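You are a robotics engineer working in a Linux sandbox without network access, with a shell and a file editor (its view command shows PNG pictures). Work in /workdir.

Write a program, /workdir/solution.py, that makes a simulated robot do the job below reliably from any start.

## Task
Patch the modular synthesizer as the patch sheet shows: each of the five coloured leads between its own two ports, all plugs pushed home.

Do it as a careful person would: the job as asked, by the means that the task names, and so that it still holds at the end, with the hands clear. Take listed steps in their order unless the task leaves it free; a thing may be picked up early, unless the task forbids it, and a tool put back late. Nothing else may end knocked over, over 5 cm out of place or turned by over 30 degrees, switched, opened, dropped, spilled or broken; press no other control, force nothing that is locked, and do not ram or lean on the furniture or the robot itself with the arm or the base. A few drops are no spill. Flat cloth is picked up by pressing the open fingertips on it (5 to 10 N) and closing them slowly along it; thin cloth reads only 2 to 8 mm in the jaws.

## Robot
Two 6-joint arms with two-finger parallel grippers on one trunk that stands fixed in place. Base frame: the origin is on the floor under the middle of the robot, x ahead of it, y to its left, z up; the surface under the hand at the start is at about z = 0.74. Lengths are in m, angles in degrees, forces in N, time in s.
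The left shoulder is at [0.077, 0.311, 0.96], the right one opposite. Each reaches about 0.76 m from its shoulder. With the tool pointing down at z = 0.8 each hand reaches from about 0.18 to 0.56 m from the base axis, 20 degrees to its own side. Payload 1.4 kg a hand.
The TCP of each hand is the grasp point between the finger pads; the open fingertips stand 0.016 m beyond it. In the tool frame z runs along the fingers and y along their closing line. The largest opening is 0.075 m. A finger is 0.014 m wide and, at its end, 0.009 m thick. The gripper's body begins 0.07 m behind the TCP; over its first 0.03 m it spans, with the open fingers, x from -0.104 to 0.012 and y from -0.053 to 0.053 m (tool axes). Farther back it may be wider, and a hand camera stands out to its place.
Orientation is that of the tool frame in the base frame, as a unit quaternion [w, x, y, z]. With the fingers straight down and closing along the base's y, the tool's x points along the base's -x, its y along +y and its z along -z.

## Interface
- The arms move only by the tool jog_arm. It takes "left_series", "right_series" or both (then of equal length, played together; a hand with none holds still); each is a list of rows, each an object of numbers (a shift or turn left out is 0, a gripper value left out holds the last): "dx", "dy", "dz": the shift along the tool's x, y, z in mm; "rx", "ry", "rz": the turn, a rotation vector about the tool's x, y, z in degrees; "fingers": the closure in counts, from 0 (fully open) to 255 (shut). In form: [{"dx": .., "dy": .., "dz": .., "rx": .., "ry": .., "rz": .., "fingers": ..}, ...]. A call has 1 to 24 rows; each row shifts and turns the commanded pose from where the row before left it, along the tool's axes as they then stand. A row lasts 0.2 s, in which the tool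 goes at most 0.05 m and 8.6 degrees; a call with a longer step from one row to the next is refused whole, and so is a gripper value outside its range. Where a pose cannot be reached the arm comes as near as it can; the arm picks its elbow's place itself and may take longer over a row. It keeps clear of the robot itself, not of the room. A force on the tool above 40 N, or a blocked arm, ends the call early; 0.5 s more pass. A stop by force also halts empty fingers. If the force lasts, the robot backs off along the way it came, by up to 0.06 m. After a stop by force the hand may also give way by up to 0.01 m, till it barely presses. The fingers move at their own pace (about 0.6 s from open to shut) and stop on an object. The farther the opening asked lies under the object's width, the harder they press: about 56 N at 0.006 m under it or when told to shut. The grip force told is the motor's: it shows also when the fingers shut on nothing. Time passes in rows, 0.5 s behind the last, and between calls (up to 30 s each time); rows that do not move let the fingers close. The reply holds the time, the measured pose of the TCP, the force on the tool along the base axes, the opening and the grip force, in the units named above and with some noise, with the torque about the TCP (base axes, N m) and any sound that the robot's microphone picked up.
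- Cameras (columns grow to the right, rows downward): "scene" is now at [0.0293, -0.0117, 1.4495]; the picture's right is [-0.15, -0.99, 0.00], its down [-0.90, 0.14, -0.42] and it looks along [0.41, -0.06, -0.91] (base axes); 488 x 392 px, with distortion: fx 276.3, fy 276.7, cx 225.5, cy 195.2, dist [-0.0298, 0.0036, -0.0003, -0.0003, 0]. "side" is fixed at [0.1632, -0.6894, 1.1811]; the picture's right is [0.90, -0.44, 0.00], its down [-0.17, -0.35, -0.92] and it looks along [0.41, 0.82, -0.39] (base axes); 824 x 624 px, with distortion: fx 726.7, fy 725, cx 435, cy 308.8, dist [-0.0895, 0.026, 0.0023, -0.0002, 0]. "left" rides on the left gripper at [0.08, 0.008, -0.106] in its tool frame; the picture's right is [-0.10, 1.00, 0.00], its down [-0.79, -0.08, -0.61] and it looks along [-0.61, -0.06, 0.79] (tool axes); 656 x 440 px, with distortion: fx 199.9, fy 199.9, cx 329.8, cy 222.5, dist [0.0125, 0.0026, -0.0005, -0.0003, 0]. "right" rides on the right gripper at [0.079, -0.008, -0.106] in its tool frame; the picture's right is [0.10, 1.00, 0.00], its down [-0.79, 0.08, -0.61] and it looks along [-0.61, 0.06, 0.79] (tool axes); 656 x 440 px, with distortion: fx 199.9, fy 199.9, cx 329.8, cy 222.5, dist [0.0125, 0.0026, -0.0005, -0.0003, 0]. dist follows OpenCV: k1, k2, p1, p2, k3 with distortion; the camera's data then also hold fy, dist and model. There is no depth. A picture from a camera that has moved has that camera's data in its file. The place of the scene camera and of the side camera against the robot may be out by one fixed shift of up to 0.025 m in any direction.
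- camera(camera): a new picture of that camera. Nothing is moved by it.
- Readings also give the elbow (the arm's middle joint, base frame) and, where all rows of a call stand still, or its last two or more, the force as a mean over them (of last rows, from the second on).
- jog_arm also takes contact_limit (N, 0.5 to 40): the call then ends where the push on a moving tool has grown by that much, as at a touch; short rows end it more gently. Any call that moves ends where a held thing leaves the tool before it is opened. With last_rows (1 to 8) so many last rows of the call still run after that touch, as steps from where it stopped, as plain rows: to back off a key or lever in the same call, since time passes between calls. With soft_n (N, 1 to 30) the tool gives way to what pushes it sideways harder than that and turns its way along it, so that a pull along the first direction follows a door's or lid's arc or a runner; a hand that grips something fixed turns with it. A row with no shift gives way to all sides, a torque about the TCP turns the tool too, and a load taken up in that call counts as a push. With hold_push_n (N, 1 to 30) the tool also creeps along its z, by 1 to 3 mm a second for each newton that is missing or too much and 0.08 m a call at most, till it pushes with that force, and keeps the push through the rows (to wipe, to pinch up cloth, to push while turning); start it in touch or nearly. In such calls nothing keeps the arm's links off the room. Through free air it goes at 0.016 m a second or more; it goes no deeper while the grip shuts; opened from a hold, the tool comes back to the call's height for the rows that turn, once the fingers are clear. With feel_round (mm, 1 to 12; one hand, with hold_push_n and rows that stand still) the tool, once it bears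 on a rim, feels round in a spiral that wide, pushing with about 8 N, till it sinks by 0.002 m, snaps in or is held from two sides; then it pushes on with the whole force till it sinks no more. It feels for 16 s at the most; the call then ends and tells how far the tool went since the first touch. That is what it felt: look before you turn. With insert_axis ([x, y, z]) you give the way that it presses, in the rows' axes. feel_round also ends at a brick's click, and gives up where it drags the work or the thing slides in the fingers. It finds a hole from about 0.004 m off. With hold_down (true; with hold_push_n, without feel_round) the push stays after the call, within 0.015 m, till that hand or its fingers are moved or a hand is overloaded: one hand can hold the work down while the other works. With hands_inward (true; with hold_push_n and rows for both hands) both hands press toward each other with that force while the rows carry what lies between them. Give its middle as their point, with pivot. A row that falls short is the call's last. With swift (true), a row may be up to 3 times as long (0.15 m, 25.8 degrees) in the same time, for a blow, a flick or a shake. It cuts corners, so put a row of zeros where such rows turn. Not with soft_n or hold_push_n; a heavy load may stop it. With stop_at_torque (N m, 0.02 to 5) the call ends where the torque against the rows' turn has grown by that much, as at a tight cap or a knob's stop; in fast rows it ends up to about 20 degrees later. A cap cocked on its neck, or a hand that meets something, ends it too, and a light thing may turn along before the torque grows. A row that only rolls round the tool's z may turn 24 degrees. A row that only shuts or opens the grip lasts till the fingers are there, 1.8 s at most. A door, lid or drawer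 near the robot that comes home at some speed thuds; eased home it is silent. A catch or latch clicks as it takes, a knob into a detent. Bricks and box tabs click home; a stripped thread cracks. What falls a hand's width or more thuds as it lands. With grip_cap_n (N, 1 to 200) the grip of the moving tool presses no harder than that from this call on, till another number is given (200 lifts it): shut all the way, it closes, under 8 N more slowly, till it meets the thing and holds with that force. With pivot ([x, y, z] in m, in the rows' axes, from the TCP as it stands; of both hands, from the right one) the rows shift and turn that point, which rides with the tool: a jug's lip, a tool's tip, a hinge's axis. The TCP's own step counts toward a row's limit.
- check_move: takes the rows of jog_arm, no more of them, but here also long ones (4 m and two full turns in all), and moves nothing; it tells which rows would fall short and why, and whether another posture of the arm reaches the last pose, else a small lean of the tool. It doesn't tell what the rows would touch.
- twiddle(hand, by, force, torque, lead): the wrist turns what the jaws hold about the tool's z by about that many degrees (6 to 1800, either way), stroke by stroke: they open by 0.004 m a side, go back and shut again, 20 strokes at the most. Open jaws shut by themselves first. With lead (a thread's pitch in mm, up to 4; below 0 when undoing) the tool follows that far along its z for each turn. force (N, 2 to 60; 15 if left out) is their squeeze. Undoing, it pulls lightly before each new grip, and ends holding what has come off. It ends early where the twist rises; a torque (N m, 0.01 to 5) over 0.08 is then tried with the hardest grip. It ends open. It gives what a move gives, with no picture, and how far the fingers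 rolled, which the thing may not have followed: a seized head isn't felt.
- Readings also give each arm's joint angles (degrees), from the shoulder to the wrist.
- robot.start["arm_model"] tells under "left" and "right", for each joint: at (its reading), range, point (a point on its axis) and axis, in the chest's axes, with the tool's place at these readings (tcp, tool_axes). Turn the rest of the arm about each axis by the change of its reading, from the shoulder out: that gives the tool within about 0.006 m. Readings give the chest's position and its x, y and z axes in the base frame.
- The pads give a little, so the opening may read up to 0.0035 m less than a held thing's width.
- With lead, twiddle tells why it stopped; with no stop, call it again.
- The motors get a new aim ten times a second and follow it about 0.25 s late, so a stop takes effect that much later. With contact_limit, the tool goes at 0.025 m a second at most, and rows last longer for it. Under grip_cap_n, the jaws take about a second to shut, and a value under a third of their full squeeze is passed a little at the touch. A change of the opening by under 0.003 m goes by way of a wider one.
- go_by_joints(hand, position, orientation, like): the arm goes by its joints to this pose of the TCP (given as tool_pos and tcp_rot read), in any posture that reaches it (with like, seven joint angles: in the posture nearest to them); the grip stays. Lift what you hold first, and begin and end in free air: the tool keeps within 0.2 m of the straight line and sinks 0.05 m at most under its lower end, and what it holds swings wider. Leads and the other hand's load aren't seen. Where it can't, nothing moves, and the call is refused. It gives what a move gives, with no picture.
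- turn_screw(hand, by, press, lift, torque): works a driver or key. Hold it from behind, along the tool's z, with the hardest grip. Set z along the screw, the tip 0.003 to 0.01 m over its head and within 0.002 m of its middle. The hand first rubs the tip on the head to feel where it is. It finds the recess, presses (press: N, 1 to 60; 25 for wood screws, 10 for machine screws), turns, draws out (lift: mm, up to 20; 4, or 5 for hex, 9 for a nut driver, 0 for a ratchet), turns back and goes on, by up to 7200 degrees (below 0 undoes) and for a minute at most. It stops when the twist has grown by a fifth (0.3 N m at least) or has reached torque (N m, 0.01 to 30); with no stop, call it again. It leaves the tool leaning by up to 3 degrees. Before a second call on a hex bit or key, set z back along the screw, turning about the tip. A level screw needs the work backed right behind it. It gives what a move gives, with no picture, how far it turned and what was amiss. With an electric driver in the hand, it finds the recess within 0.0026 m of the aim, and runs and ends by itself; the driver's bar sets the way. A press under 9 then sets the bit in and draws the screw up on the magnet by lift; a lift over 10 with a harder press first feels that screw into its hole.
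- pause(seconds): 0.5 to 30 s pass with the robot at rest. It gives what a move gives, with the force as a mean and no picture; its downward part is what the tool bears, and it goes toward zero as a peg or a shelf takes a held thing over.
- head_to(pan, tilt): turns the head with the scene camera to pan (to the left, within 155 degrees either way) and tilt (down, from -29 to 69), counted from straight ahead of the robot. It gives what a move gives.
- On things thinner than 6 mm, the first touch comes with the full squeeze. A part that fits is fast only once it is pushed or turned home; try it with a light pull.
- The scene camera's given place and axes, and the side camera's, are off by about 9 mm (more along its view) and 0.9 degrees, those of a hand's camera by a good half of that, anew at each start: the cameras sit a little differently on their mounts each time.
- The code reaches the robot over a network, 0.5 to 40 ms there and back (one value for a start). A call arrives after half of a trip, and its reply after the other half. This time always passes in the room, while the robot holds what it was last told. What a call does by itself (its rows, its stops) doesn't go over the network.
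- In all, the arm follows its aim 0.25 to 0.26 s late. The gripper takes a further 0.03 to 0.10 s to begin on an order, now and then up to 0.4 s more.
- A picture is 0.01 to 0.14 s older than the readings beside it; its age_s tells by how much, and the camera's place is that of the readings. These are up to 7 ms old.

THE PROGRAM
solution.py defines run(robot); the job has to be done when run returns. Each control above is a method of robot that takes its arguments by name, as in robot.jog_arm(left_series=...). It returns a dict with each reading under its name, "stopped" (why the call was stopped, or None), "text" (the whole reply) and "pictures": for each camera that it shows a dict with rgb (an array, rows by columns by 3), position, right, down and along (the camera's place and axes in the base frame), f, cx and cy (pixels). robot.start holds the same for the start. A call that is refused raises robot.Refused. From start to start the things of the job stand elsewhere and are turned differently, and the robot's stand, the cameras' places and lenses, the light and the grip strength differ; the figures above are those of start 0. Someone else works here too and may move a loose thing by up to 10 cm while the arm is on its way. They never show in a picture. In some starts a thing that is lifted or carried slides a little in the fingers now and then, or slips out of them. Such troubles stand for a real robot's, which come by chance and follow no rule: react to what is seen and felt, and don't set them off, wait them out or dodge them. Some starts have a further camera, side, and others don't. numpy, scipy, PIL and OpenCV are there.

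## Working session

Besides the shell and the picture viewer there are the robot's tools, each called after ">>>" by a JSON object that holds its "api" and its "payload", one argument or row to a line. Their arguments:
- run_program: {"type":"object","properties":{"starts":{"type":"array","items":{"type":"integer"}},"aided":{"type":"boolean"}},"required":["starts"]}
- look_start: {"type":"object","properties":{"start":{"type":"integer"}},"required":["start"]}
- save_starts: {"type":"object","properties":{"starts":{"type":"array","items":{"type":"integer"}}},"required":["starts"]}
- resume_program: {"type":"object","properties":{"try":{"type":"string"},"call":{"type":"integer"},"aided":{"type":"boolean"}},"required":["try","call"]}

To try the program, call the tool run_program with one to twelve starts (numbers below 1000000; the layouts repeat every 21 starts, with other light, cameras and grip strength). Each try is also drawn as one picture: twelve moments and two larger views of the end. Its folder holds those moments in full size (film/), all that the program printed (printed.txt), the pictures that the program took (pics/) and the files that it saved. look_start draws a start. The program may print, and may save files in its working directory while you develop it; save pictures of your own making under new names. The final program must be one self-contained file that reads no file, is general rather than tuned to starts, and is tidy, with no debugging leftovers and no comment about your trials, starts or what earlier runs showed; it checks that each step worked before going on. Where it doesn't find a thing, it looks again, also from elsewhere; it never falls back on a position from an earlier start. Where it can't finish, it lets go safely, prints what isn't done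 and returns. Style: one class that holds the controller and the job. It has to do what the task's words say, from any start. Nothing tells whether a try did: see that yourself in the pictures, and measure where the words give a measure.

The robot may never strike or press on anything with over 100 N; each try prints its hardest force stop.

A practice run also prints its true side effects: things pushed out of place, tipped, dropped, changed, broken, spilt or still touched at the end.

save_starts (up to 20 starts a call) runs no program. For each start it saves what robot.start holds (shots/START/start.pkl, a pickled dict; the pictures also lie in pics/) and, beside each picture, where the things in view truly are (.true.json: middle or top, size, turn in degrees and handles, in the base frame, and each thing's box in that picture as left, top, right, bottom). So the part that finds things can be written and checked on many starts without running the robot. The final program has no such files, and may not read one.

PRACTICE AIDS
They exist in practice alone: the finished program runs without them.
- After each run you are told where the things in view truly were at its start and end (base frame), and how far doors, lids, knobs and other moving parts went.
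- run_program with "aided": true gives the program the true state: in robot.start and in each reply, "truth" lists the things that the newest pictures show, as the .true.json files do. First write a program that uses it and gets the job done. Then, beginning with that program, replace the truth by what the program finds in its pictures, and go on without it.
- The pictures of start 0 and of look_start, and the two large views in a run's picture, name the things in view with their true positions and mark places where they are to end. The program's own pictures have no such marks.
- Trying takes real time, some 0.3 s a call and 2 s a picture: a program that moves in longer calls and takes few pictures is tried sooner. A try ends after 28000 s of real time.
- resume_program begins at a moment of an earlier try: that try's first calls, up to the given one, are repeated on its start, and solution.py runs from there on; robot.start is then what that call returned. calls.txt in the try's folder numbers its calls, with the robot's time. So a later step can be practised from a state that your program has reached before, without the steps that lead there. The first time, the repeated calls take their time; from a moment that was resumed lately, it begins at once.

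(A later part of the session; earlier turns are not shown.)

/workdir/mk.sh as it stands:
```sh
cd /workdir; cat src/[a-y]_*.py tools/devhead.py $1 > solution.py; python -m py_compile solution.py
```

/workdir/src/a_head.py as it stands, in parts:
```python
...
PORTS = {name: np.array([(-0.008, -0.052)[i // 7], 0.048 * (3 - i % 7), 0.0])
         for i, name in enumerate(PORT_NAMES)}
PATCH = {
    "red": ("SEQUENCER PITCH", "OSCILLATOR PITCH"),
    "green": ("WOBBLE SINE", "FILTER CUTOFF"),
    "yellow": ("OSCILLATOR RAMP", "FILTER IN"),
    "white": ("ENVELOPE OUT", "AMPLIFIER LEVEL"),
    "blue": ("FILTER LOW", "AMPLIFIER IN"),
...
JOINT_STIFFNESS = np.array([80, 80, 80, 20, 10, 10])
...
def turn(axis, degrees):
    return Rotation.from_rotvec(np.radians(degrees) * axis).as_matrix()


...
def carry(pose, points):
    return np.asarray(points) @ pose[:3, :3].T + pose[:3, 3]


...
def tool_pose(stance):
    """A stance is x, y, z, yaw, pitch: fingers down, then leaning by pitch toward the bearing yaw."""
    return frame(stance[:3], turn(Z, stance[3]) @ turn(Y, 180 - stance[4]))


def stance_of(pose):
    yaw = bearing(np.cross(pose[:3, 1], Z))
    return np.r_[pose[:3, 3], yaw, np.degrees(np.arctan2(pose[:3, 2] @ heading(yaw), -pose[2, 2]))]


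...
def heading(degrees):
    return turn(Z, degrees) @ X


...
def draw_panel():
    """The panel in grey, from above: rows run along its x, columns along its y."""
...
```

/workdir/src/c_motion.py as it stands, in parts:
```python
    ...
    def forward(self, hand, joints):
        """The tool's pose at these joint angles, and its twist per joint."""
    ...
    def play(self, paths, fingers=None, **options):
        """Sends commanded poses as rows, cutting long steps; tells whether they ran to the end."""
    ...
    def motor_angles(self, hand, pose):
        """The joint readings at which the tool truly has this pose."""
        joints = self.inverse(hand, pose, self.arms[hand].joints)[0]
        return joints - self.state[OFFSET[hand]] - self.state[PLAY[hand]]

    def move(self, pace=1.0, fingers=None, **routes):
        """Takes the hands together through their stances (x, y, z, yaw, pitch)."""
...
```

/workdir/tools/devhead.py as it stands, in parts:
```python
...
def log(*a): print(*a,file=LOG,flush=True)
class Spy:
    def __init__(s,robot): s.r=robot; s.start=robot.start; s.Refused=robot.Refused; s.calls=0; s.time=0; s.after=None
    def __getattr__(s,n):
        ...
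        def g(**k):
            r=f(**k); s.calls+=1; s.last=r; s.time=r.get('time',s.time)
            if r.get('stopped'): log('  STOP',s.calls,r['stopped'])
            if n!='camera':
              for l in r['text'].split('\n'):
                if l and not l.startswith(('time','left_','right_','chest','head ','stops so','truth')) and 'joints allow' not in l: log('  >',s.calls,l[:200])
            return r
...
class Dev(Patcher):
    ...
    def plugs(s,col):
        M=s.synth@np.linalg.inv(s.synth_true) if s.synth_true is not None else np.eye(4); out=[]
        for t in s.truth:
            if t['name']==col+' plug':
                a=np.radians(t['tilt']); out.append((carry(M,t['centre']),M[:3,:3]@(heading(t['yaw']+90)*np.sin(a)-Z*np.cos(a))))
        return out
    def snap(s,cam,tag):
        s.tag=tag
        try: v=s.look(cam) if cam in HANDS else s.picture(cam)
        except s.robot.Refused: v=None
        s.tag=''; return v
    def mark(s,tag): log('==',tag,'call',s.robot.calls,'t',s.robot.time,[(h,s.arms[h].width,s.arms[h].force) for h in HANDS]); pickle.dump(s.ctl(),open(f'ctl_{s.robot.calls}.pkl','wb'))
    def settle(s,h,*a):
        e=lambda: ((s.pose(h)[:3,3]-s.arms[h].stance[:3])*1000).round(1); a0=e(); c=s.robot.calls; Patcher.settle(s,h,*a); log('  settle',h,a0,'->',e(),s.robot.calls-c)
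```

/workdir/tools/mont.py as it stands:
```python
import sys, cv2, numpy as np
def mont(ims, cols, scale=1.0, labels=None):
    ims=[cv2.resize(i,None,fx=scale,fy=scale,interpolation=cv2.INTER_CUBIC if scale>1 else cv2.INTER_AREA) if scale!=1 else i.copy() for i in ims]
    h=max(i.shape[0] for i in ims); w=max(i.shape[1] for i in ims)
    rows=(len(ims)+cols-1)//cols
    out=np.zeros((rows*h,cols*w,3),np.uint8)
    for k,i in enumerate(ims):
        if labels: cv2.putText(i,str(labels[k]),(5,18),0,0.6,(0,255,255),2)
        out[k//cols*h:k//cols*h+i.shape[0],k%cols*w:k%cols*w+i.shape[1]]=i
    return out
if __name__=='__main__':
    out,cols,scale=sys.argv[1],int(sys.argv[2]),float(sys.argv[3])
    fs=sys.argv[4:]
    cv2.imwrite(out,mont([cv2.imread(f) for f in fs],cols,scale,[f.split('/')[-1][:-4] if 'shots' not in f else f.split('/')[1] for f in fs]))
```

```bash
cd /workdir && cat runs/019_start1/log.txt; ls runs/019_start1/*.png | xargs -n1 basename | tr '\n' ' '
```

```text
  look 001_left_6 (13, np.float64(3.0), array([ 2. , 24.9,  2.2]))
  look 002_right_7 (16, np.float64(0.4), array([-5.5, -4. , -3.7]))
  look 003_left_9 (14, np.float64(1.8), array([ 4.6,  0.3, -1.6]))
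  look 004_right_10 (14, np.float64(1.6), array([-2.7, -3.1, -4.1]))
  look 005_left_12 (14, np.float64(1.2), array([-2.2, -0.3, -1.4]))
  look 006_right_13 (13, np.float64(8.7), array([ 4.1, -2.8,  1.4]))
== prepared call 14 t 16.1 [('left', 0.075, array([-0.1, -0.7, -1.3])), ('right', 0.0749, array([ 1.7,  1.7, -1.2]))]
  look 008_right_over (9, np.float64(5.1), array([ 2.8, -2.9, -0.7]))
  settle right [1.3 1.8 5.4] -> [ 0.4 -0.8 -0.8] 2
  look 009_right_low (7, np.float64(2.8), array([ 0. ,  0.9, -0.7]))
down [ 0.3927 -0.0428  0.7572]
== picked call 23 t 24.0 [('left', 0.075, array([ 0.2, -0.8, -1. ])), ('right', 0.0098, array([-1.7, -1. ,  2.4]))]
== hung call 25 t 29.5 [('left', 0.075, array([ 0.3, -0.3, -0.5])), ('right', 0.0098, array([-2.6, -2.2, -4.3]))]
  look 011_left_far (14, np.float64(2.9), array([ 1.1,  1.1, -1. ]))
hang [ 0.3858 -0.0084  0.85  ] [-0.0639 -0.0593 -0.9962]
  look 012_left_near (12, np.float64(2.3), array([-1.6,  0.8, -0.4]))
hang [ 0.3856 -0.0086  0.85  ] [-0.0638 -0.0594 -0.9962]
  settle left [1.4 1.3 0.9] -> [ 0.5 -0.1 -0.4] 2
  look 013_left_round (10, np.float64(1.1), array([-0.7,  0.6, -2.2]))
  look 014_left_held (10, np.float64(0.7), array([0.7, 0.4, 0.2]))
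inhand left [-4.   0.4  7.1] 59.8
== took call 36 t 39.5 [('left', 0.0096, array([ 0.8, -0.4,  0.7])), ('right', 0.0098, array([-1.3, -0.5, -2. ]))]
== let go call 44 t 49.2 [('left', 0.0096, array([-2.6,  2.3, -2.6])), ('right', 0.0578, array([2.8, 2. , 1.2]))]
  look 019_right_far (12, np.float64(2.5), array([-1.6, -1.8, -1.3]))
hang [ 0.4219 -0.0293  0.866 ] [-0.401  -0.1771 -0.8988]
  look 020_right_near (14, np.float64(3.8), array([ 0.6,  0.6, -0.7]))
hang [ 0.4214 -0.0295  0.866 ] [-0.4013 -0.1764 -0.8988]
  settle right [ 0.9 -0.4  2.8] -> [-0.1 -0.1 -0.4] 1
  look 021_right_round (14, np.float64(0.5), array([-0.3, -0.7, -0.5]))
  look 022_right_held (14, np.float64(1.6), array([ 0. , -0.3, -0.2]))
inhand right [2.4 0.9 9. ] 63.9
== took call 54 t 57.9 [('left', 0.0096, array([-1.3,  2.5, -1.6])), ('right', 0.0098, array([-0.6, -0.9, -0.6]))]
  look 026_left_both (14, np.float64(0.8), array([-1.1, -0.3, -0.9]))
  look 027_right_both (14, np.float64(1.9), array([-1.1,  1.2, -1. ]))
inhand left [-3.8  1.2  7.2] 60.1
inhand right [2.3 0.9 9.1] 64.3
== both call 60 t 61.9 [('left', 0.0096, array([ 1.4, -1. ,  3.9])), ('right', 0.0098, array([ 0.6,  2. , -1. ]))]
000_scene_4.png 001_left_6.png 002_right_7.png 003_left_9.png 004_right_10.png 005_left_12.png 006_right_13.png 007_scene_all.png 008_right_over.png 009_right_low.png 010_side_hang.png 011_left_far.png 012_left_near.png 013_left_round.png 014_left_held.png 015_side_took.png 016_side_swapped.png 017_scene_swapped.png 018_side_let.png 019_right_far.png 020_right_near.png 021_right_round.png 022_right_held.png 023_side_took2.png 024_side_both.png 025_scene_both.png 026_left_both.png 027_right_both.png film.png 
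```

```bash
cd /workdir
grep -v look runs/019_start0/log.txt | tail -18; python tools/mont.py v/a.png 3 0.62 runs/019_start1/*side*.png
```

```text
  settle right [ 3.  -0.5  3.3] -> [0.5 0.8 0.4] 1
down [ 0.3743 -0.0804  0.7584]
== picked call 22 t 24.0 [('left', 0.075, array([ 0.1, -1.7, -1.6])), ('right', 0.0099, array([ 0.6, -0.1,  4.2]))]
== hung call 24 t 29.4 [('left', 0.075, array([-0.2, -0.9, -1.1])), ('right', 0.0099, array([-1. , -3.7, -4.8]))]
hang [ 0.3643 -0.0259  0.858 ] [-0.0511 -0.0474 -0.9976]
hang [ 0.3647 -0.0256  0.858 ] [-0.0512 -0.0474 -0.9976]
  settle left [-0.7  1.   2.5] -> [-0.5 -1.2  0.5] 4
inhand left [-3.4  0.9  8.4] 60.0
== took call 37 t 41.1 [('left', 0.0097, array([ 0.5,  0.1, -0.6])), ('right', 0.0099, array([-1.2, -1.7, -2.5]))]
== let go call 45 t 51.0 [('left', 0.0097, array([-1.7,  1.9, -2.8])), ('right', 0.0572, array([3.4, 1.9, 1.3]))]
hang [ 0.4676 -0.0266  0.868 ] [-0.5544 -0.1469 -0.8192]
hang [ 0.4475 -0.0441  0.865 ] [-0.5073 -0.2353 -0.829 ]
  settle right [ 0.5 -2.7  3.3] -> [ 1.1 -0.1  0.5] 3
inhand right [-6.8 30.6 19.6] 85.1
== took call 57 t 61.0 [('left', 0.0097, array([-1.4,  2. , -1.7])), ('right', 0.0, array([1.5, 0. , 0.1]))]
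inhand left [-4.   0.7 10.1] 59.8
inhand right [ 68.1  56.5 160.2] 124.3
== both call 63 t 64.8 [('left', 0.0097, array([0.8, 0.5, 3.7])), ('right', 0.0, array([ 2. ,  1. , -2.9]))]
```

View /workdir/v/a.png

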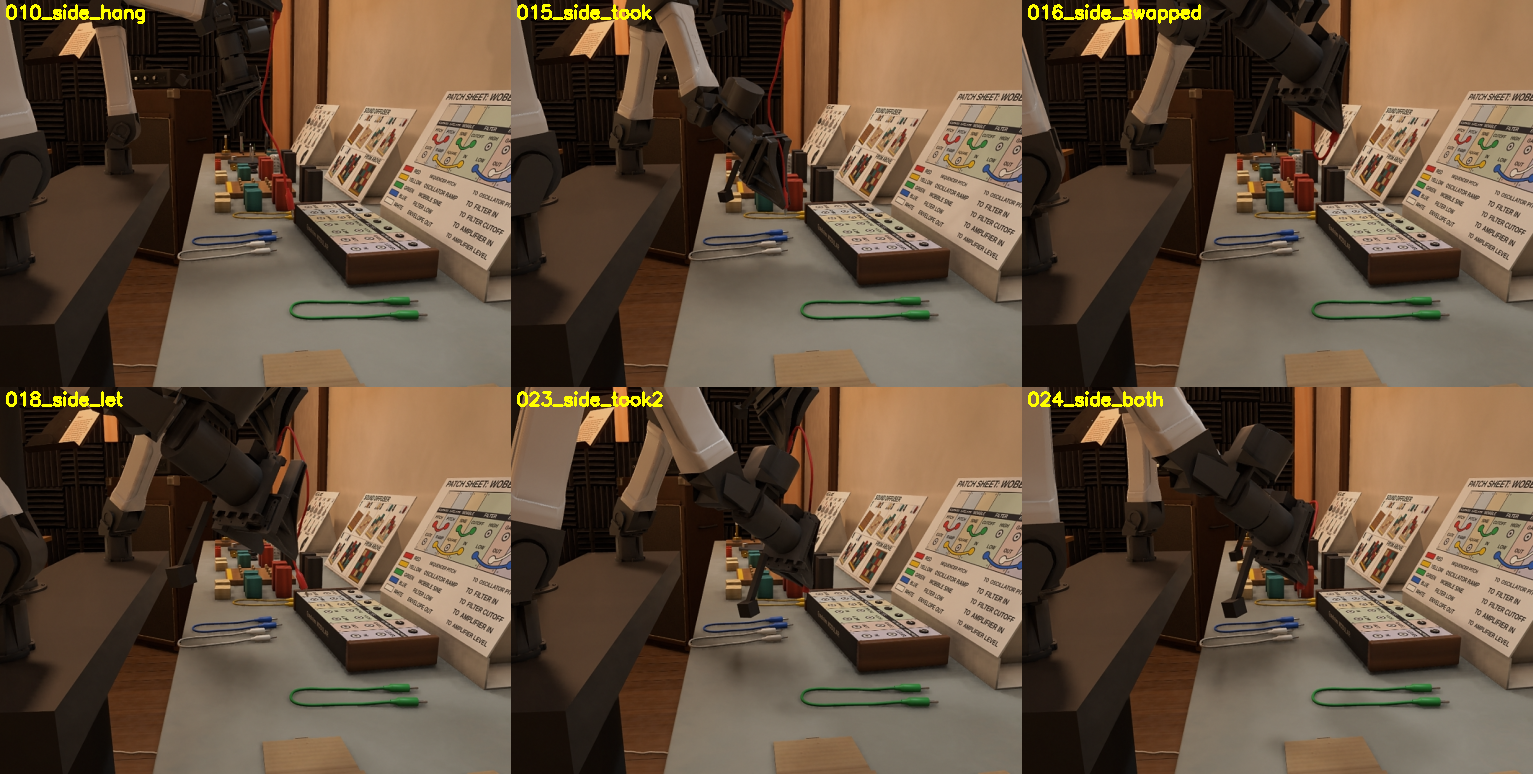

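```bash
cd /workdir && r=runs/019_start0; python tools/mont.py v/a.png 3 0.62 $r/016_side* $r/018_side* $r/023_side* $r/019_r*.png $r/020_r*.png $r/021_r*.png 2>&1 | tail -1; python tools/mont.py v/a.png 3 0.62 $r/016_side*g $r/018_side*g $r/023_side*g $r/019_r*.png $r/020_r*.png $r/021_r*.png
```

```text
(no output)
```

View /workdir/v/a.png

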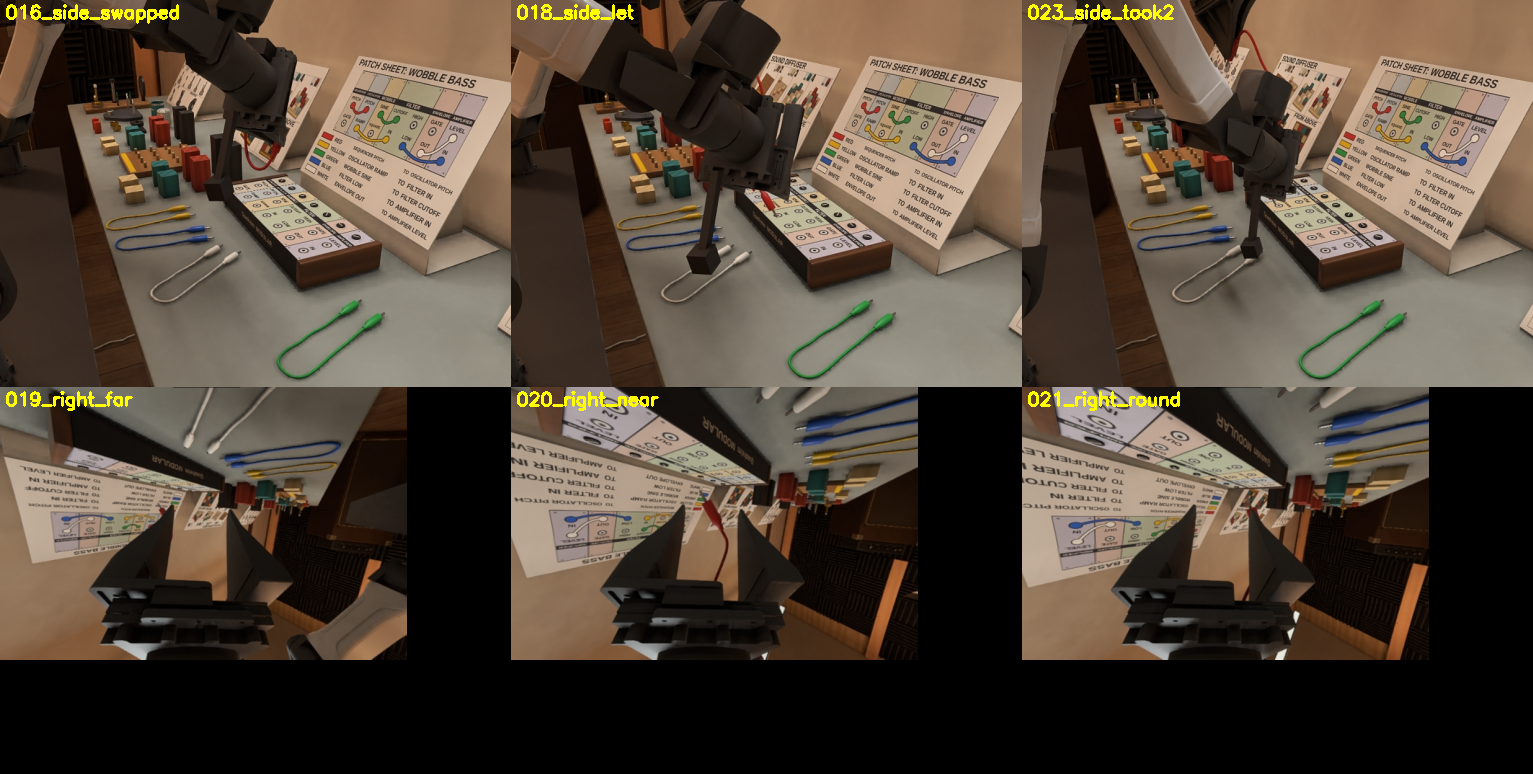

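```bash
cd /workdir && cat >> tools/devhead.py <<'E'
def resume(robot,path):
    s=Dev.__new__(Dev); s.__dict__.update(pickle.load(open('/workdir/runs/'+path,'rb'))); s.robot=Spy(robot); s.texture=draw_panel(); s.n=100
    s.robot.calls=int(path.split('_')[-1][:-4]); return s
E
cat > src/g_insert.py <<'E'

    def pin_tip(self, hand):
        return carry(self.pose(hand), self.arms[hand].held.tip)

    def upright(self, hand, point, yaw):
        """The stance in which the held plug stands upright with its tip at this point."""
        held = self.arms[hand].held
        stance = np.r_[0, 0, 0, yaw, held.slant]
        stance[:3] = point - carry(tool_pose(stance), held.tip)
        return stance

    def push(self, hand, stance, force):
        """The command that makes the soft arm bear down on the pin with this force."""
        joints = self.motor_angles(hand, tool_pose(stance))
        pose, slopes = self.forward(hand, joints)
        lever = pose[:3, :3] @ self.arms[hand].held.tip
        load = -force * np.r_[Z, np.cross(lever, Z)]
        return self.forward(hand, joints + slopes.T @ load / JOINT_STIFFNESS)[0]
E
cat > e5.py <<'E'

def inhand(s,h,col):
    T=np.linalg.inv(s.pose(h)); c,a=min(s.plugs(col),key=lambda p:np.linalg.norm(carry(T,p[0]))); tilt=np.degrees(np.arccos(-a[2])); c=carry(T,c)
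    log('inhand',h,(c*1000).round(1),'tilt',round(tilt),'pitch',stance_of(s.pose(h))[4].round(1)); return c
def hold(s,h,c,slant): s.arms[h].held=SimpleNamespace(slant=slant,tip=c+.0255*turn(Y,slant)@Z)
def attempt(s,h,hole,yaw,err,col,full=True):
    a=s.arms[h]; aim=hole+err; tip=lambda: ((s.pin_tip(h)-hole)*1000@turn(Z,yaw)).round(1)
    s.move(pace=.5,**{h:s.upright(h,aim+.005*Z,yaw)}); s.snap(h,'hover'); s.settle(h,.001); log('hover',tip())
    s.move(pace=.15,**{h:s.upright(h,aim-.009*Z,yaw)}); log('down',tip())
    for R in (.003,.0045,.006,.0075,.009,.0105):
        if tip()[2]<-3: break
        s.move(**{h:[s.upright(h,aim-.009*Z+(R+.0015*t/360)*heading(t),yaw) for t in range(0,360,45)]}); log('spiral',R,tip(),a.force)
    else: return False
    here=s.pin_tip(h); n=len(s.sounds)
    for F in (3,6,10,14,18,22):
        here[2]=s.pin_tip(h)[2]; a.stance=s.upright(h,here,yaw); s.play({h:[s.push(h,a.stance,F)]}); log('press',F,tip(),a.force)
        if len(s.sounds)>n: break
    a.stance=stance_of(s.pose(h)); s.play({h:[s.push(h,a.stance,0)]}); s.snap(h,'home'); inhand(s,h,col); log('home',tip(),s.plugs(col)); return True
def pull(s,h):
    a=s.arms[h]; st=stance_of(s.pose(h)); z=st[2]
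    for F in (4,7,10,13,16,19):
        s.play({h:[s.push(h,st,-F)]}); log('pull',F,((s.pose(h)[2,3]-z)*1000).round(1),a.force)
        if s.pose(h)[2,3]-z>.012: break
    a.stance=st+[0,0,.04,0,0]; s.move(**{h:a.stance})
def run(robot):
    s=resume(robot,'019_start1/ctl_60.pkl'); col='red'; L,R=[carry(s.synth,PORTS[n]) for n in PATCH[col]]
    s.snap('left','a'); cl=inhand(s,'left',col); s.snap('right','a'); cr=inhand(s,'right',col); hold(s,'left',cl,60); hold(s,'right',cr,64)
    s.move(pace=.6,left=s.upright('left',L+.04*Z,-30),right=s.upright('right',L+[-.02,-.2,.05],45)); s.snap('right','watch'); s.snap('side','watch')
    for err,dt in(([0,0],0),([.004,0],0),([0,.004],0),([0,0],7),([0,0],-7)):
        log('--- try',err,dt); tipc=s.arms['left'].held.tip; s.arms['left'].held.slant=60+dt
        ok=attempt(s,'left',L,-30,turn(Z,-30)@np.r_[err,0],col); s.mark('in')
        if ok: pull(s,'left')
        else: s.move(left=s.upright('left',L+.03*Z,-30))
        s.snap('left','out'); cl=inhand(s,'left',col); hold(s,'left',cl,60); L=carry(s.synth,PORTS[PATCH[col][0]]); log('synth',s.state[:3])
E
sh mk.sh e5.py
```

```text
(no output)
```

>>> {"api": "resume_program", "payload": {
  "try": "019_start1",
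  "call": 60,
  "aided": true
}}

```text
start 1: the program ran to its end; ended at 186 s after 79 calls; force stops 7, the hardest at 57 N; side effects: ms red lead a is still touched; ms red lead b is still touched; picture: runs/020_start1/film.png
truly, at the start (base frame, m): red synth lead middle [0.304, -0.059, 0.743]; red plug middle [0.4, -0.043, 0.746], turned -93.0 degrees; red plug middle [0.398, -0.085, 0.746], turned -93.0 degrees; yellow synth lead middle [0.39, 0.304, 0.743]; yellow plug middle [0.488, 0.304, 0.746], turned -103.0 degrees; yellow plug middle [0.479, 0.263, 0.746], turned -103.0 degrees; green synth lead middle [0.453, -0.21, 0.743]; green plug middle [0.551, -0.203, 0.746], turned -98.0 degrees; green plug middle [0.545, -0.245, 0.746], turned -98.0 degrees; blue synth lead middle [0.302, 0.119, 0.743]; blue plug middle [0.395, 0.149, 0.746], turned -84.0 degrees; blue plug middle [0.399, 0.108, 0.746], turned -84.0 degrees; white synth lead middle [0.279, 0.039, 0.743]; white plug middle [0.371, 0.073, 0.746], turned -82.0 degrees; white plug middle [0.377, 0.031, 0.746], turned -82.0 degrees; low block middle [0.305, 0.368, 0.755], turned -94.0 degrees
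truly, at the end (base frame, m): red synth lead middle [0.423, 0.171, 1.033]; red plug middle [0.418, 0.025, 0.953], turned 116.0 degrees; red plug middle [0.423, 0.32, 1.11], turned 153.0 degrees; yellow synth lead middle [0.39, 0.304, 0.743]; yellow plug middle [0.488, 0.304, 0.746], turned -103.0 degrees; yellow plug middle [0.479, 0.263, 0.746], turned -103.0 degrees; green synth lead middle [0.453, -0.21, 0.743]; green plug middle [0.551, -0.203, 0.746], turned -98.0 degrees; green plug middle [0.545, -0.245, 0.746], turned -98.0 degrees; blue synth lead middle [0.302, 0.119, 0.743]; blue plug middle [0.395, 0.149, 0.746], turned -84.0 degrees; blue plug middle [0.399, 0.108, 0.746], turned -84.0 degrees; white synth lead middle [0.279, 0.039, 0.743]; white plug middle [0.371, 0.073, 0.746], turned -82.0 degrees; white plug middle [0.377, 0.031, 0.746], turned -82.0 degrees; modular synthesizer middle [0.556, 0.048, 0.766], turned -86.0 degrees
truly, parts that move: brown mailer left inner wall turns from 90 (shut) to 0 (open) degrees: -0 at the start, -0 to -0 on the way, -0 at the end
```

```bash
cd /workdir && grep -v "look\|settle" runs/020_start1/log.txt | cut -c1-150
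```

```text
inhand left [-6.9  1.   8.9] tilt 3 pitch 60.0
inhand right [ 3.7  1.2 11.2] tilt 8 pitch 60.0
  STOP 63 stopped in row 8 (left hand): the force on the tool passed its limit at 45 N (the readings are from after the stop); the commanded pose is n
  > 63 left hand out of reach, approached as far as the arm can: row 7 (row 7: the arm would meet the robot's body; short by 0.01 m and 0.0 degrees)
  > 63 right hand out of reach, approached as far as the arm can: row 7 (row 7: the arm would meet the robot's body; short by 0.014 m and 1.0 degrees)
  > 63 stopped in row 8 (left hand): the force on the tool passed its limit at 45 N (the readings are from after the stop); the commanded pose is now 
--- try [0, 0] 0
  STOP 66 stopped in row 3 (left hand): the force on the tool passed its limit at 44 N (the readings are from after the stop); the commanded pose is n
  > 66 left hand out of reach, approached as far as the arm can: row 2 (row 2: the arm would meet the robot's body; short by 0.027 m and 3.0 degrees)
  > 66 stopped in row 3 (left hand): the force on the tool passed its limit at 44 N (the readings are from after the stop); the commanded pose is now 
hover [-114.6 -191.1  -40.7]
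  STOP 68 stopped in row 4 (left hand): the force on the tool passed its limit at 48 N (the readings are from after the stop); the commanded pose is n
  > 68 stopped in row 4 (left hand): the force on the tool passed its limit at 48 N (the readings are from after the stop); the commanded pose is now 
down [-114.6 -189.8  -36.3]
  > 69 left hand out of reach, approached as far as the arm can: row 1 (row 1: joint 4 at its end (1 is at the shoulder); short by 0.019 m and 2.0 deg
press 3 [-123.  -190.5  -40.8] [-0.4  5.1 26.6]
press 6 [-115.2 -191.8  -38.5] [-1.4  6.4 32.5]
  STOP 71 stopped in row 1 (left hand): the force on the tool passed its limit at 57 N (the readings are from after the stop); the commanded pose is n
  > 71 stopped in row 1 (left hand): the force on the tool passed its limit at 57 N (the readings are from after the stop); the commanded pose is now 
press 10 [-112.6 -188.1  -36.2] [ 0.6 -0.4  0.9]
  > 72 left hand out of reach, approached as far as the arm can: row 1 (row 1: the arm would meet the robot's body; short by 0.027 m and 2.0 degrees)
press 14 [-118.6 -190.8  -38.7] [ 3.5  3.4 18.1]
  > 73 left hand out of reach, approached as far as the arm can: row 1 (row 1: the arm would meet the robot's body; short by 0.015 m and 3.0 degrees)
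press 18 [-119.9 -190.4  -40.1] [ 1.6  2.9 13.5]
  > 74 left hand out of reach, approached as far as the arm can: row 1 (row 1: the arm would meet the robot's body; short by 0.014 m and 3.0 degrees)
press 22 [-119.9 -190.4  -40.1] [ 1.7  3.3 13.7]
inhand left [-3.3 -4.9 19.8] tilt 45 pitch 86.1
home [112.9  -7.6 116. ] [(array([ 0.4042, -0.0373,  0.858 ]), array([-0.8652, -0.2436, -0.4384])), (array([0.633 , 0.1275, 0.924 ]), array([-0.6259, 
== in call 76 t 83.8 [('left', 0.0097, array([-28.5, -10.4,  -4.6])), ('right', 0.0098, array([17.2, 13.2,  9.1]))]
  STOP 77 stopped in row 2 (left hand): the force on the tool passed its limit at 40 N (the readings are from after the stop); the commanded pose is n
  > 77 left hand out of reach, approached as far as the arm can: row 1 (row 1: the arm is stretched; short by 0.018 m and 2.0 degrees)
  > 77 stopped in row 2 (left hand): the force on the tool passed its limit at 40 N (the readings are from after the stop); the commanded pose is now 
pull 4 10.0 [ 4.1 -0.8 -2.1]
pull 7 28.9 [ 1.6 -0.7  1.2]
inhand left [-5.5 -2.7 12.4] tilt 29 pitch 85.2
synth [0.5506 0.0459 0.065 ]
--- try [0.004, 0] 0
  STOP 81 stopped in row 14 (left hand): the force on the tool passed its limit at 43 N (the readings are from after the stop); the commanded pose is 
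  > 81 stopped in row 14 (left hand): the force on the tool passed its limit at 43 N (the readings are from after the stop); the commanded pose is now
hover [ 78.1 -40.3  35.4]
  STOP 83 stopped in row 21 (left hand): the force on the tool passed its limit at 43 N (the readings are from after the stop); the commanded pose is 
  > 83 stopped in row 21 (left hand): the force on the tool passed its limit at 43 N (the readings are from after the stop); the commanded pose is now
down [ 67.8 -48.   23.8]
  > 84 left hand out of reach, approached as far as the arm can: row 1 (row 1: joint 4 at its end (1 is at the shoulder); short by 0.023 m and 6.0 deg
  > 85 left hand out of reach, approached as far as the arm can: row 1 (row 1: joint 4 at its end (1 is at the shoulder); short by 0.033 m and 4.0 deg
  > 86 left hand out of reach, approached as far as the arm can: row 1 (row 1: joint 4 at its end (1 is at the shoulder); short by 0.023 m and 8.0 deg
spiral 0.003 [ 68.5 -47.   24.4] [ 0.1  0.7 -1. ]
spiral 0.0045 [ 68.6 -46.9  24.7] [-0.3  0.6 -1.1]
spiral 0.006 [ 68.9 -46.8  25.4] [-0.1  1.1 -0.8]
spiral 0.0075 [ 69.1 -46.8  25.5] [ 0.3 -0.5 -0.1]
spiral 0.009 [ 69.2 -46.7  25.5] [-1.   1.1 -0.7]
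spiral 0.0105 [ 69.2 -46.8  25.4] [ 0.   0.3 -0.7]
== in call 91 t 117.4 [('left', 0.0093, array([ 0. ,  0.3, -0.7])), ('right', 0.0098, array([ 0.4, -0.2, -2.1]))]
inhand left [-21.8   5.4  11.7] tilt 38 pitch 90.2
synth [0.5506 0.0459 0.065 ]
--- try [0, 0.004] 0
  > 96 left hand out of reach, approached as far as the arm can: row 1 (row 1: joint 4 at its end (1 is at the shoulder); short by 0.022 m and 8.0 deg
  > 97 left hand out of reach, approached as far as the arm can: row 1 (row 1: joint 4 at its end (1 is at the shoulder); short by 0.016 m and 8.0 deg
  > 98 left hand out of reach, approached as far as the arm can: row 1 (row 1: joint 4 at its end (1 is at the shoulder); short by 0.02 m and 8.0 degr
hover [-11.1 -35.8 147.9]
  > 100 left hand out of reach, approached as far as the arm can: row 10 (row 10: joint 6 at its end (1 is at the shoulder); short by 0.009 m and 4.0 
down [ 14.5  90.2 176.7]
spiral 0.003 [ 14.7  90.3 178.4] [-0.8 -3.4 -2.6]
spiral 0.0045 [ 14.6  90.4 178.6] [ 0.3 -3.7 -2.2]
spiral 0.006 [ 14.8  90.8 179.2] [-1.3 -3.1 -2. ]
spiral 0.0075 [ 14.   91.  179.6] [-0.9 -3.1 -1.9]
spiral 0.009 [ 14.5  91.2 180.1] [-3.5 -2.7 -2.7]
spiral 0.0105 [ 14.5  91.3 180.6] [-2.3 -2.6 -1.7]
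== in call 106 t 141.7 [('left', 0.0093, array([-2.3, -2.6, -1.7])), ('right', 0.0098, array([ 2.3,  2.7, -1.5]))]
inhand left [-12.5   3.6  12.1] tilt 85 pitch -32.3
synth [0.5506 0.0459 0.065 ]
--- try [0, 0] 7
  > 111 left hand out of reach, approached as far as the arm can: row 4 (row 4: the arm is stretched; short by 0.025 m and 4.0 degrees)
  > 112 left hand out of reach, approached as far as the arm can: row 1 (row 1: the arm is stretched; short by 0.023 m and 7.0 degrees)
  > 113 left hand out of reach, approached as far as the arm can: row 2 (row 2: the arm can't take that pose from this posture; short by 0.03 m and 8.
  STOP 114 stopped in row 11 (left hand): the arm was blocked; the commanded pose is now the measured one
  > 114 left hand out of reach, approached as far as the arm can: row 10 (row 10: joint 4 at its end (1 is at the shoulder); short by 0.011 m and 3.0 
  > 114 stopped in row 11 (left hand): the arm was blocked; the commanded pose is now the measured one
hover [ 11.6 135.1 299.6]
  > 115 left hand out of reach, approached as far as the arm can: row 1 (row 1: joint 4 at its end (1 is at the shoulder); short by 0.013 m and 1.0 de
down [ -0.2 128.6 285.5]
spiral 0.003 [ -2.8 129.4 279.8] [ 1.5  1.  -1. ]
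spiral 0.0045 [ -3.  129.6 279.7] [ 0.4 -0.2 -1.3]
spiral 0.006 [ -3.1 129.2 278.9] [ 1.6 -0.1 -1.3]
spiral 0.0075 [ -3.1 129.3 279.1] [1.1 0.2 0.1]
spiral 0.009 [ -3.3 129.6 279. ] [ 0.6 -1.2  0. ]
spiral 0.0105 [ -3.7 129.8 281.2] [ 1.9 -0.2 -1.4]
== in call 121 t 165.9 [('left', 0.0093, array([ 1.9, -0.2, -1.4])), ('right', 0.0098, array([-0.1,  1.5,  0.1]))]
inhand left [-10.7  -1.8  13.4] tilt 112 pitch -104.1
synth [0.55   0.0458 0.0666]
--- try [0, 0] -7
  > 124 left hand out of reach, approached as far as the arm can: row 3 (row 3: joint 4 at its end (1 is at the shoulder); short by 0.004 m and 3.0 de
  > 126 left hand out of reach, approached as far as the arm can: row 4 (row 4: joint 6 at its end (1 is at the shoulder); short by 0.009 m and 5.0 de
  > 127 left hand out of reach, approached as far as the arm can: row 2 (row 2: joint 4 at its end (1 is at the shoulder); short by 0.032 m and 6.0 de
  > 128 left hand out of reach, approached as far as the arm can: row 1 (row 1: joint 4 at its end (1 is at the shoulder); short by 0.009 m and 8.0 de
  > 129 left hand out of reach, approached as far as the arm can: row 2 (row 2: joint 5 at its end (1 is at the shoulder); short by 0.039 m and 6.0 de
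hover [-141.7  122.   322.8]
  > 130 left hand out of reach, approached as far as the arm can: row 1 (row 1: joint 4, 5 at its end (1 is at the shoulder); short by 0.034 m and 5.0
down [-137.2  128.4  332.1]
  > 131 left hand out of reach, approached as far as the arm can: row 2 (row 2: joint 4, 5 at its end (1 is at the shoulder); short by 0.04 m and 5.0 
spiral 0.003 [-142.2  147.7  315.7] [ -6.8 -16.1  -4.7]
  > 132 left hand out of reach, approached as far as the arm can: row 1 (row 1: joint 4 at its end (1 is at the shoulder); short by 0.024 m and 7.0 de
spiral 0.0045 [-142.1  147.7  317.5] [ -3.7 -10.5  -6. ]
  > 133 left hand out of reach, approached as far as the arm can: row 1 (row 1: joint 4 at its end (1 is at the shoulder); short by 0.018 m and 6.0 de
spiral 0.006 [-143.4  145.3  323. ] [ -1.5 -10.5  -6.1]
  > 134 left hand out of reach, approached as far as the arm can: row 3 (row 3: joint 5, 6 at its end (1 is at the shoulder); short by 0.032 m and 6.0
spiral 0.0075 [-136.2   66.7  325.3] [-1.  -1.2 -4.1]
  > 135 left hand out of reach, approached as far as the arm can: row 1 (row 1: joint 5 at its end (1 is at the shoulder); short by 0.03 m and 3.0 deg
spiral 0.009 [-145.3   67.7  334. ] [ 0.1 -1.8 -0.1]
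  > 137 left hand out of reach, approached as far as the arm can: row 1 (row 1: joint 5, 6 at its end (1 is at the shoulder); short by 0.012 m and 5.0
spiral 0.0105 [-148.7   67.6  323.5] [ 0.6 -3.5 -3.2]
== in call 137 t 184.9 [('left', 0.0093, array([ 0.6, -3.5, -3.2])), ('right', 0.0094, array([-1. ,  1.6,  2.4]))]
  > 138 left hand out of reach, approached as far as the arm can: row 1 (row 1: joint 5 at its end (1 is at the shoulder); short by 0.02 m and 6.0 deg
inhand left [-8.8 -2.3 18.9] tilt 102 pitch -90.1
synth [0.5506 0.0439 0.0647]
```

```bash
cd /workdir && sed -i 's/stance = np.r_\[0, 0, 0, yaw, held.slant\]/stance = np.r_[np.zeros(3), yaw, held.slant]/' src/g_insert.py && sed -i "s/            if r.get('stopped'): log('  STOP',s.calls,r\['stopped'\])/            if r.get('stopped'):\n                log('  STOP',s.calls,r['stopped'][:150]); s.stops=s.__dict__.get('stops',0)+1\n                if s.stops>=s.most: raise SystemError('stops')/; s/s.after=None/s.most=2/" tools/devhead.py && sed -i "s/'stops so','truth'/'stops so','truth','stopped in'/" tools/devhead.py && sh mk.sh e5.py
```

```text
(no output)
```

>>> {"api": "resume_program", "payload": {
  "try": "019_start1",
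  "call": 60,
  "aided": true
}}

```text
start 1: the program ran to its end; ended at 153 s after 84 calls; force stops 0; side effects: ms red lead a is still touched; ms red lead b is still touched; picture: runs/021_start1/film.png
truly, at the start (base frame, m): red synth lead middle [0.304, -0.059, 0.743]; red plug middle [0.4, -0.043, 0.746], turned -93.0 degrees; red plug middle [0.398, -0.085, 0.746], turned -93.0 degrees; yellow synth lead middle [0.39, 0.304, 0.743]; yellow plug middle [0.488, 0.304, 0.746], turned -103.0 degrees; yellow plug middle [0.479, 0.263, 0.746], turned -103.0 degrees; green synth lead middle [0.453, -0.21, 0.743]; green plug middle [0.551, -0.203, 0.746], turned -98.0 degrees; green plug middle [0.545, -0.245, 0.746], turned -98.0 degrees; blue synth lead middle [0.302, 0.119, 0.743]; blue plug middle [0.395, 0.149, 0.746], turned -84.0 degrees; blue plug middle [0.399, 0.108, 0.746], turned -84.0 degrees; white synth lead middle [0.279, 0.039, 0.743]; white plug middle [0.371, 0.073, 0.746], turned -82.0 degrees; white plug middle [0.377, 0.031, 0.746], turned -82.0 degrees; low block middle [0.305, 0.368, 0.755], turned -94.0 degrees
truly, at the end (base frame, m): red synth lead middle [0.556, 0.101, 0.918]; red plug middle [0.518, -0.011, 0.866], turned 90.0 degrees; red plug middle [0.546, 0.213, 0.846], turned 148.0 degrees; yellow synth lead middle [0.39, 0.304, 0.743]; yellow plug middle [0.488, 0.304, 0.746], turned -103.0 degrees; yellow plug middle [0.479, 0.263, 0.746], turned -103.0 degrees; green synth lead middle [0.453, -0.21, 0.743]; green plug middle [0.551, -0.203, 0.746], turned -98.0 degrees; green plug middle [0.545, -0.245, 0.746], turned -98.0 degrees; blue synth lead middle [0.302, 0.119, 0.743]; blue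 plug middle [0.395, 0.149, 0.746], turned -84.0 degrees; blue plug middle [0.399, 0.108, 0.746], turned -84.0 degrees; white synth lead middle [0.279, 0.039, 0.743]; white plug middle [0.371, 0.073, 0.746], turned -82.0 degrees; white plug middle [0.377, 0.031, 0.746], turned -82.0 degrees; modular synthesizer middle [0.556, 0.048, 0.766], turned -86.0 degrees
```

```bash
cd /workdir && grep -v "look\|settle" runs/021_start1/log.txt | cut -c1-110 | head -90
```

```text
inhand left [-6.9  1.   8.9] tilt 3 pitch 60.0
inhand right [ 3.7  1.2 11.2] tilt 8 pitch 60.0
--- try [0, 0] 0
hover [-0.4  0.4  4.5]
down [4.1 0.8 0.5]
spiral 0.003 [7.9 1.6 1. ] [-2.3  1.5  0.5]
spiral 0.0045 [9.6 2.7 0.6] [-3.5  1.4  2.4]
spiral 0.006 [12.7  1.4  0.8] [-2.7  0.7  2.8]
spiral 0.0075 [12.2  1.   0.9] [-3.6  1.6  2.7]
spiral 0.009 [15.1  0.2  0.7] [-3.5 -0.2  3.1]
spiral 0.0105 [14.8 -0.6  0.8] [-4.5  0.8  2.6]
== in call 77 t 84.1 [('left', 0.0095, array([-4.5,  0.8,  2.6])), ('right', 0.0096, array([-2. , -1.2,  0.1])
inhand left [-7.4  0.2 11.1] tilt 3 pitch 59.9
synth [0.5506 0.0455 0.065 ]
--- try [0.004, 0] 0
hover [4.7 0.3 4.6]
down [ 8.4  2.5 -0.4]
spiral 0.003 [12.   2.3 -0. ] [-3.   0.5  1.3]
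spiral 0.0045 [14.   2.2  0. ] [-3.4  1.   2.1]
spiral 0.006 [14.8  2.8  0.4] [-0.8  0.3  0.6]
spiral 0.0075 [17.   1.2  0.1] [-3.4  0.6  2.2]
spiral 0.009 [17.9  1.2  0. ] [-4.   0.9  2.6]
spiral 0.0105 [18.6  0.   0.3] [-3.2 -0.2  2.7]
== in call 90 t 102.2 [('left', 0.0095, array([-3.2, -0.2,  2.7])), ('right', 0.0096, array([-0.8, -1.6,  0.1]
inhand left [-7.3  0.1 10.5] tilt 4 pitch 60.1
synth [0.5505 0.046  0.0653]
--- try [0, 0.004] 0
hover [-0.2  4.7  4.5]
down [ 4.3  6.4 -0. ]
spiral 0.003 [6.7 6.3 0.2] [-4.2  0.7  3.4]
spiral 0.0045 [10.6  7.5  0.3] [-3.6  1.7  2.3]
spiral 0.006 [11.7  7.   0.2] [-5.7  0.9  3.4]
spiral 0.0075 [12.9  5.9  0.3] [-3.3  0.5  2.6]
spiral 0.009 [12.7  6.3  0.4] [-6.6  0.2  4.6]
spiral 0.0105 [16.8  4.2  0.3] [-4.   1.9  2.1]
== in call 102 t 119.5 [('left', 0.0095, array([-4. ,  1.9,  2.1])), ('right', 0.0096, array([-1.3, -0.3, -0.4
inhand left [-7.7 -0.1 11.1] tilt 3 pitch 59.9
synth [0.5505 0.046  0.0653]
--- try [0, 0] 7
hover [ 0.1 -0.3  4.9]
down [ 2.5  1.  -1.1]
spiral 0.003 [ 5.2  2.9 -3.5] [-3.9  0.3 -1.5]
press 3 [ 4.3  3.2 -4.6] [-2.4 -0.9  2.3]
press 6 [ 4.1  3.3 -5.7] [-0.5 -0.6  5.3]
press 10 [ 3.9  2.8 -8. ] [0.1 0.1 8.6]
press 14 [  3.3   2.1 -12.8] [ 2.  -0.8  9.4]
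press 18 [  2.7   0.9 -15.3] [-3.6  1.3 18. ]
press 22 [  2.6   0.2 -16.8] [-5.8  1.1 22.5]
inhand left [-9.2 -5.6  7.8] tilt 13 pitch 69.7
home [ 5.5  2.9 -9.1] [(array([ 0.5131, -0.0176,  0.866 ]), array([-0.0698,  0.0005, -0.9976])), (array([0.530
== in call 119 t 133.5 [('left', 0.0095, array([-5.5,  0.6,  5.6])), ('right', 0.0096, array([-2. , -0.3,  0.4
pull 4 1.5 [-3.6  0.6  2.8]
pull 7 3.0 [-4.7  0.4 -5.2]
pull 10 3.7 [-7.1 -0.3 -3.7]
pull 13 5.2 [-4.7  0.4 -7.8]
pull 16 34.0 [-2.6  0.2 -8.8]
inhand left [ -7.7 -27.   18.2] tilt 13 pitch 72.2
synth [0.5556 0.0349 0.0525]
--- try [0, 0] -7
hover [-0.9  1.   4.1]
down [ 2.   2.  -5.1]
press 3 [ 1.3  1.7 -6.5] [-4.4  0.7  3.1]
press 6 [ 1.   1.  -7.8] [-1.   0.1  7.3]
press 10 [ 0.3  2.  -9.3] [-2.6 -0.3 10.8]
press 14 [ -0.2   1.3 -10.6] [-3.7  0.7 15.9]
press 18 [ -1.6   0.9 -13.1] [-6.5  0.9 21.9]
press 22 [ -2.    0.3 -17. ] [-7.2  0.5 24.4]
inhand left [-7.  -2.5  9. ] tilt 7 pitch 54.7
home [ 2.  -1.2 -4.9] [(array([ 0.5157, -0.0217,  0.866 ]), array([-0.0697,  0.001 , -0.9976])), (array([0.549
== in call 141 t 150.6 [('left', 0.0095, array([-3.5, -1.2,  1.5])), ('right', 0.0096, array([-1.1, -1. ,  0.5
pull 4 13.6 [-3.8  0.2 -1. ]
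inhand left [-4.5 -0.8  8.6] tilt 8 pitch 53.8
synth [0.5544 0.0369 0.0555]
```

```bash
cd /workdir && grep "^home" runs/021_start1/log.txt | cut -c100-220; grep look runs/021_start1/log.txt | cut -c1-90 | tail -12; python - <<'E'
import cv2,glob,numpy as np,sys
sys.path.insert(0,'tools'); from mont import mont
fs=['runs/019_start1/026_left_both.png','runs/019_start1/027_right_both.png']+glob.glob('runs/021_start1/*right_watch.png')+sorted(glob.glob('runs/021_start1/*left_hover.png'))[:1]
cv2.imwrite('v/a.png',mont([(255*(cv2.imread(f)[::-1,::-1][60:340]/255.)**.7).astype(np.uint8) for f in fs],2,1.3))
E
```

```text
rray([0.5304, 0.1873, 0.808 ]), array([-0.1238, -0.1878, -0.9744]))]
rray([0.549 , 0.1998, 0.815 ]), array([-0.0661, -0.1024, -0.9925]))]
  look 104_left_hover (11, np.float64(0.8), array([-0.4, -0.6,  0.3]))
  look 105_left_out (14, np.float64(0.4), array([-0.1, -0.1, -0.6]))
  look 106_left_hover (10, np.float64(4.3), array([-1.2,  0.4,  0.2]))
  look 107_left_out (14, np.float64(1.0), array([-0.4, -1.5, -0.3]))
  look 108_left_hover (10, np.float64(0.7), array([-0.2,  0.5,  0.2]))
  look 109_left_out (14, np.float64(0.4), array([-0.3, -0.5, -0.5]))
  look 110_left_hover (6, np.float64(1300.6), array([16.9,  9. , -0.1]))
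  look 111_left_home None
  look 112_left_out (7, np.float64(897.5), array([ 5.8, 24.6,  2.9]))
  look 113_left_hover (14, np.float64(80.8), array([-2.4, -8.6,  1.5]))
  look 114_left_home (9, np.float64(31.5), array([-1.8, -3.7,  1.6]))
  look 115_left_out (14, np.float64(36.6), array([-1.1, -2.5, -0.3]))
```

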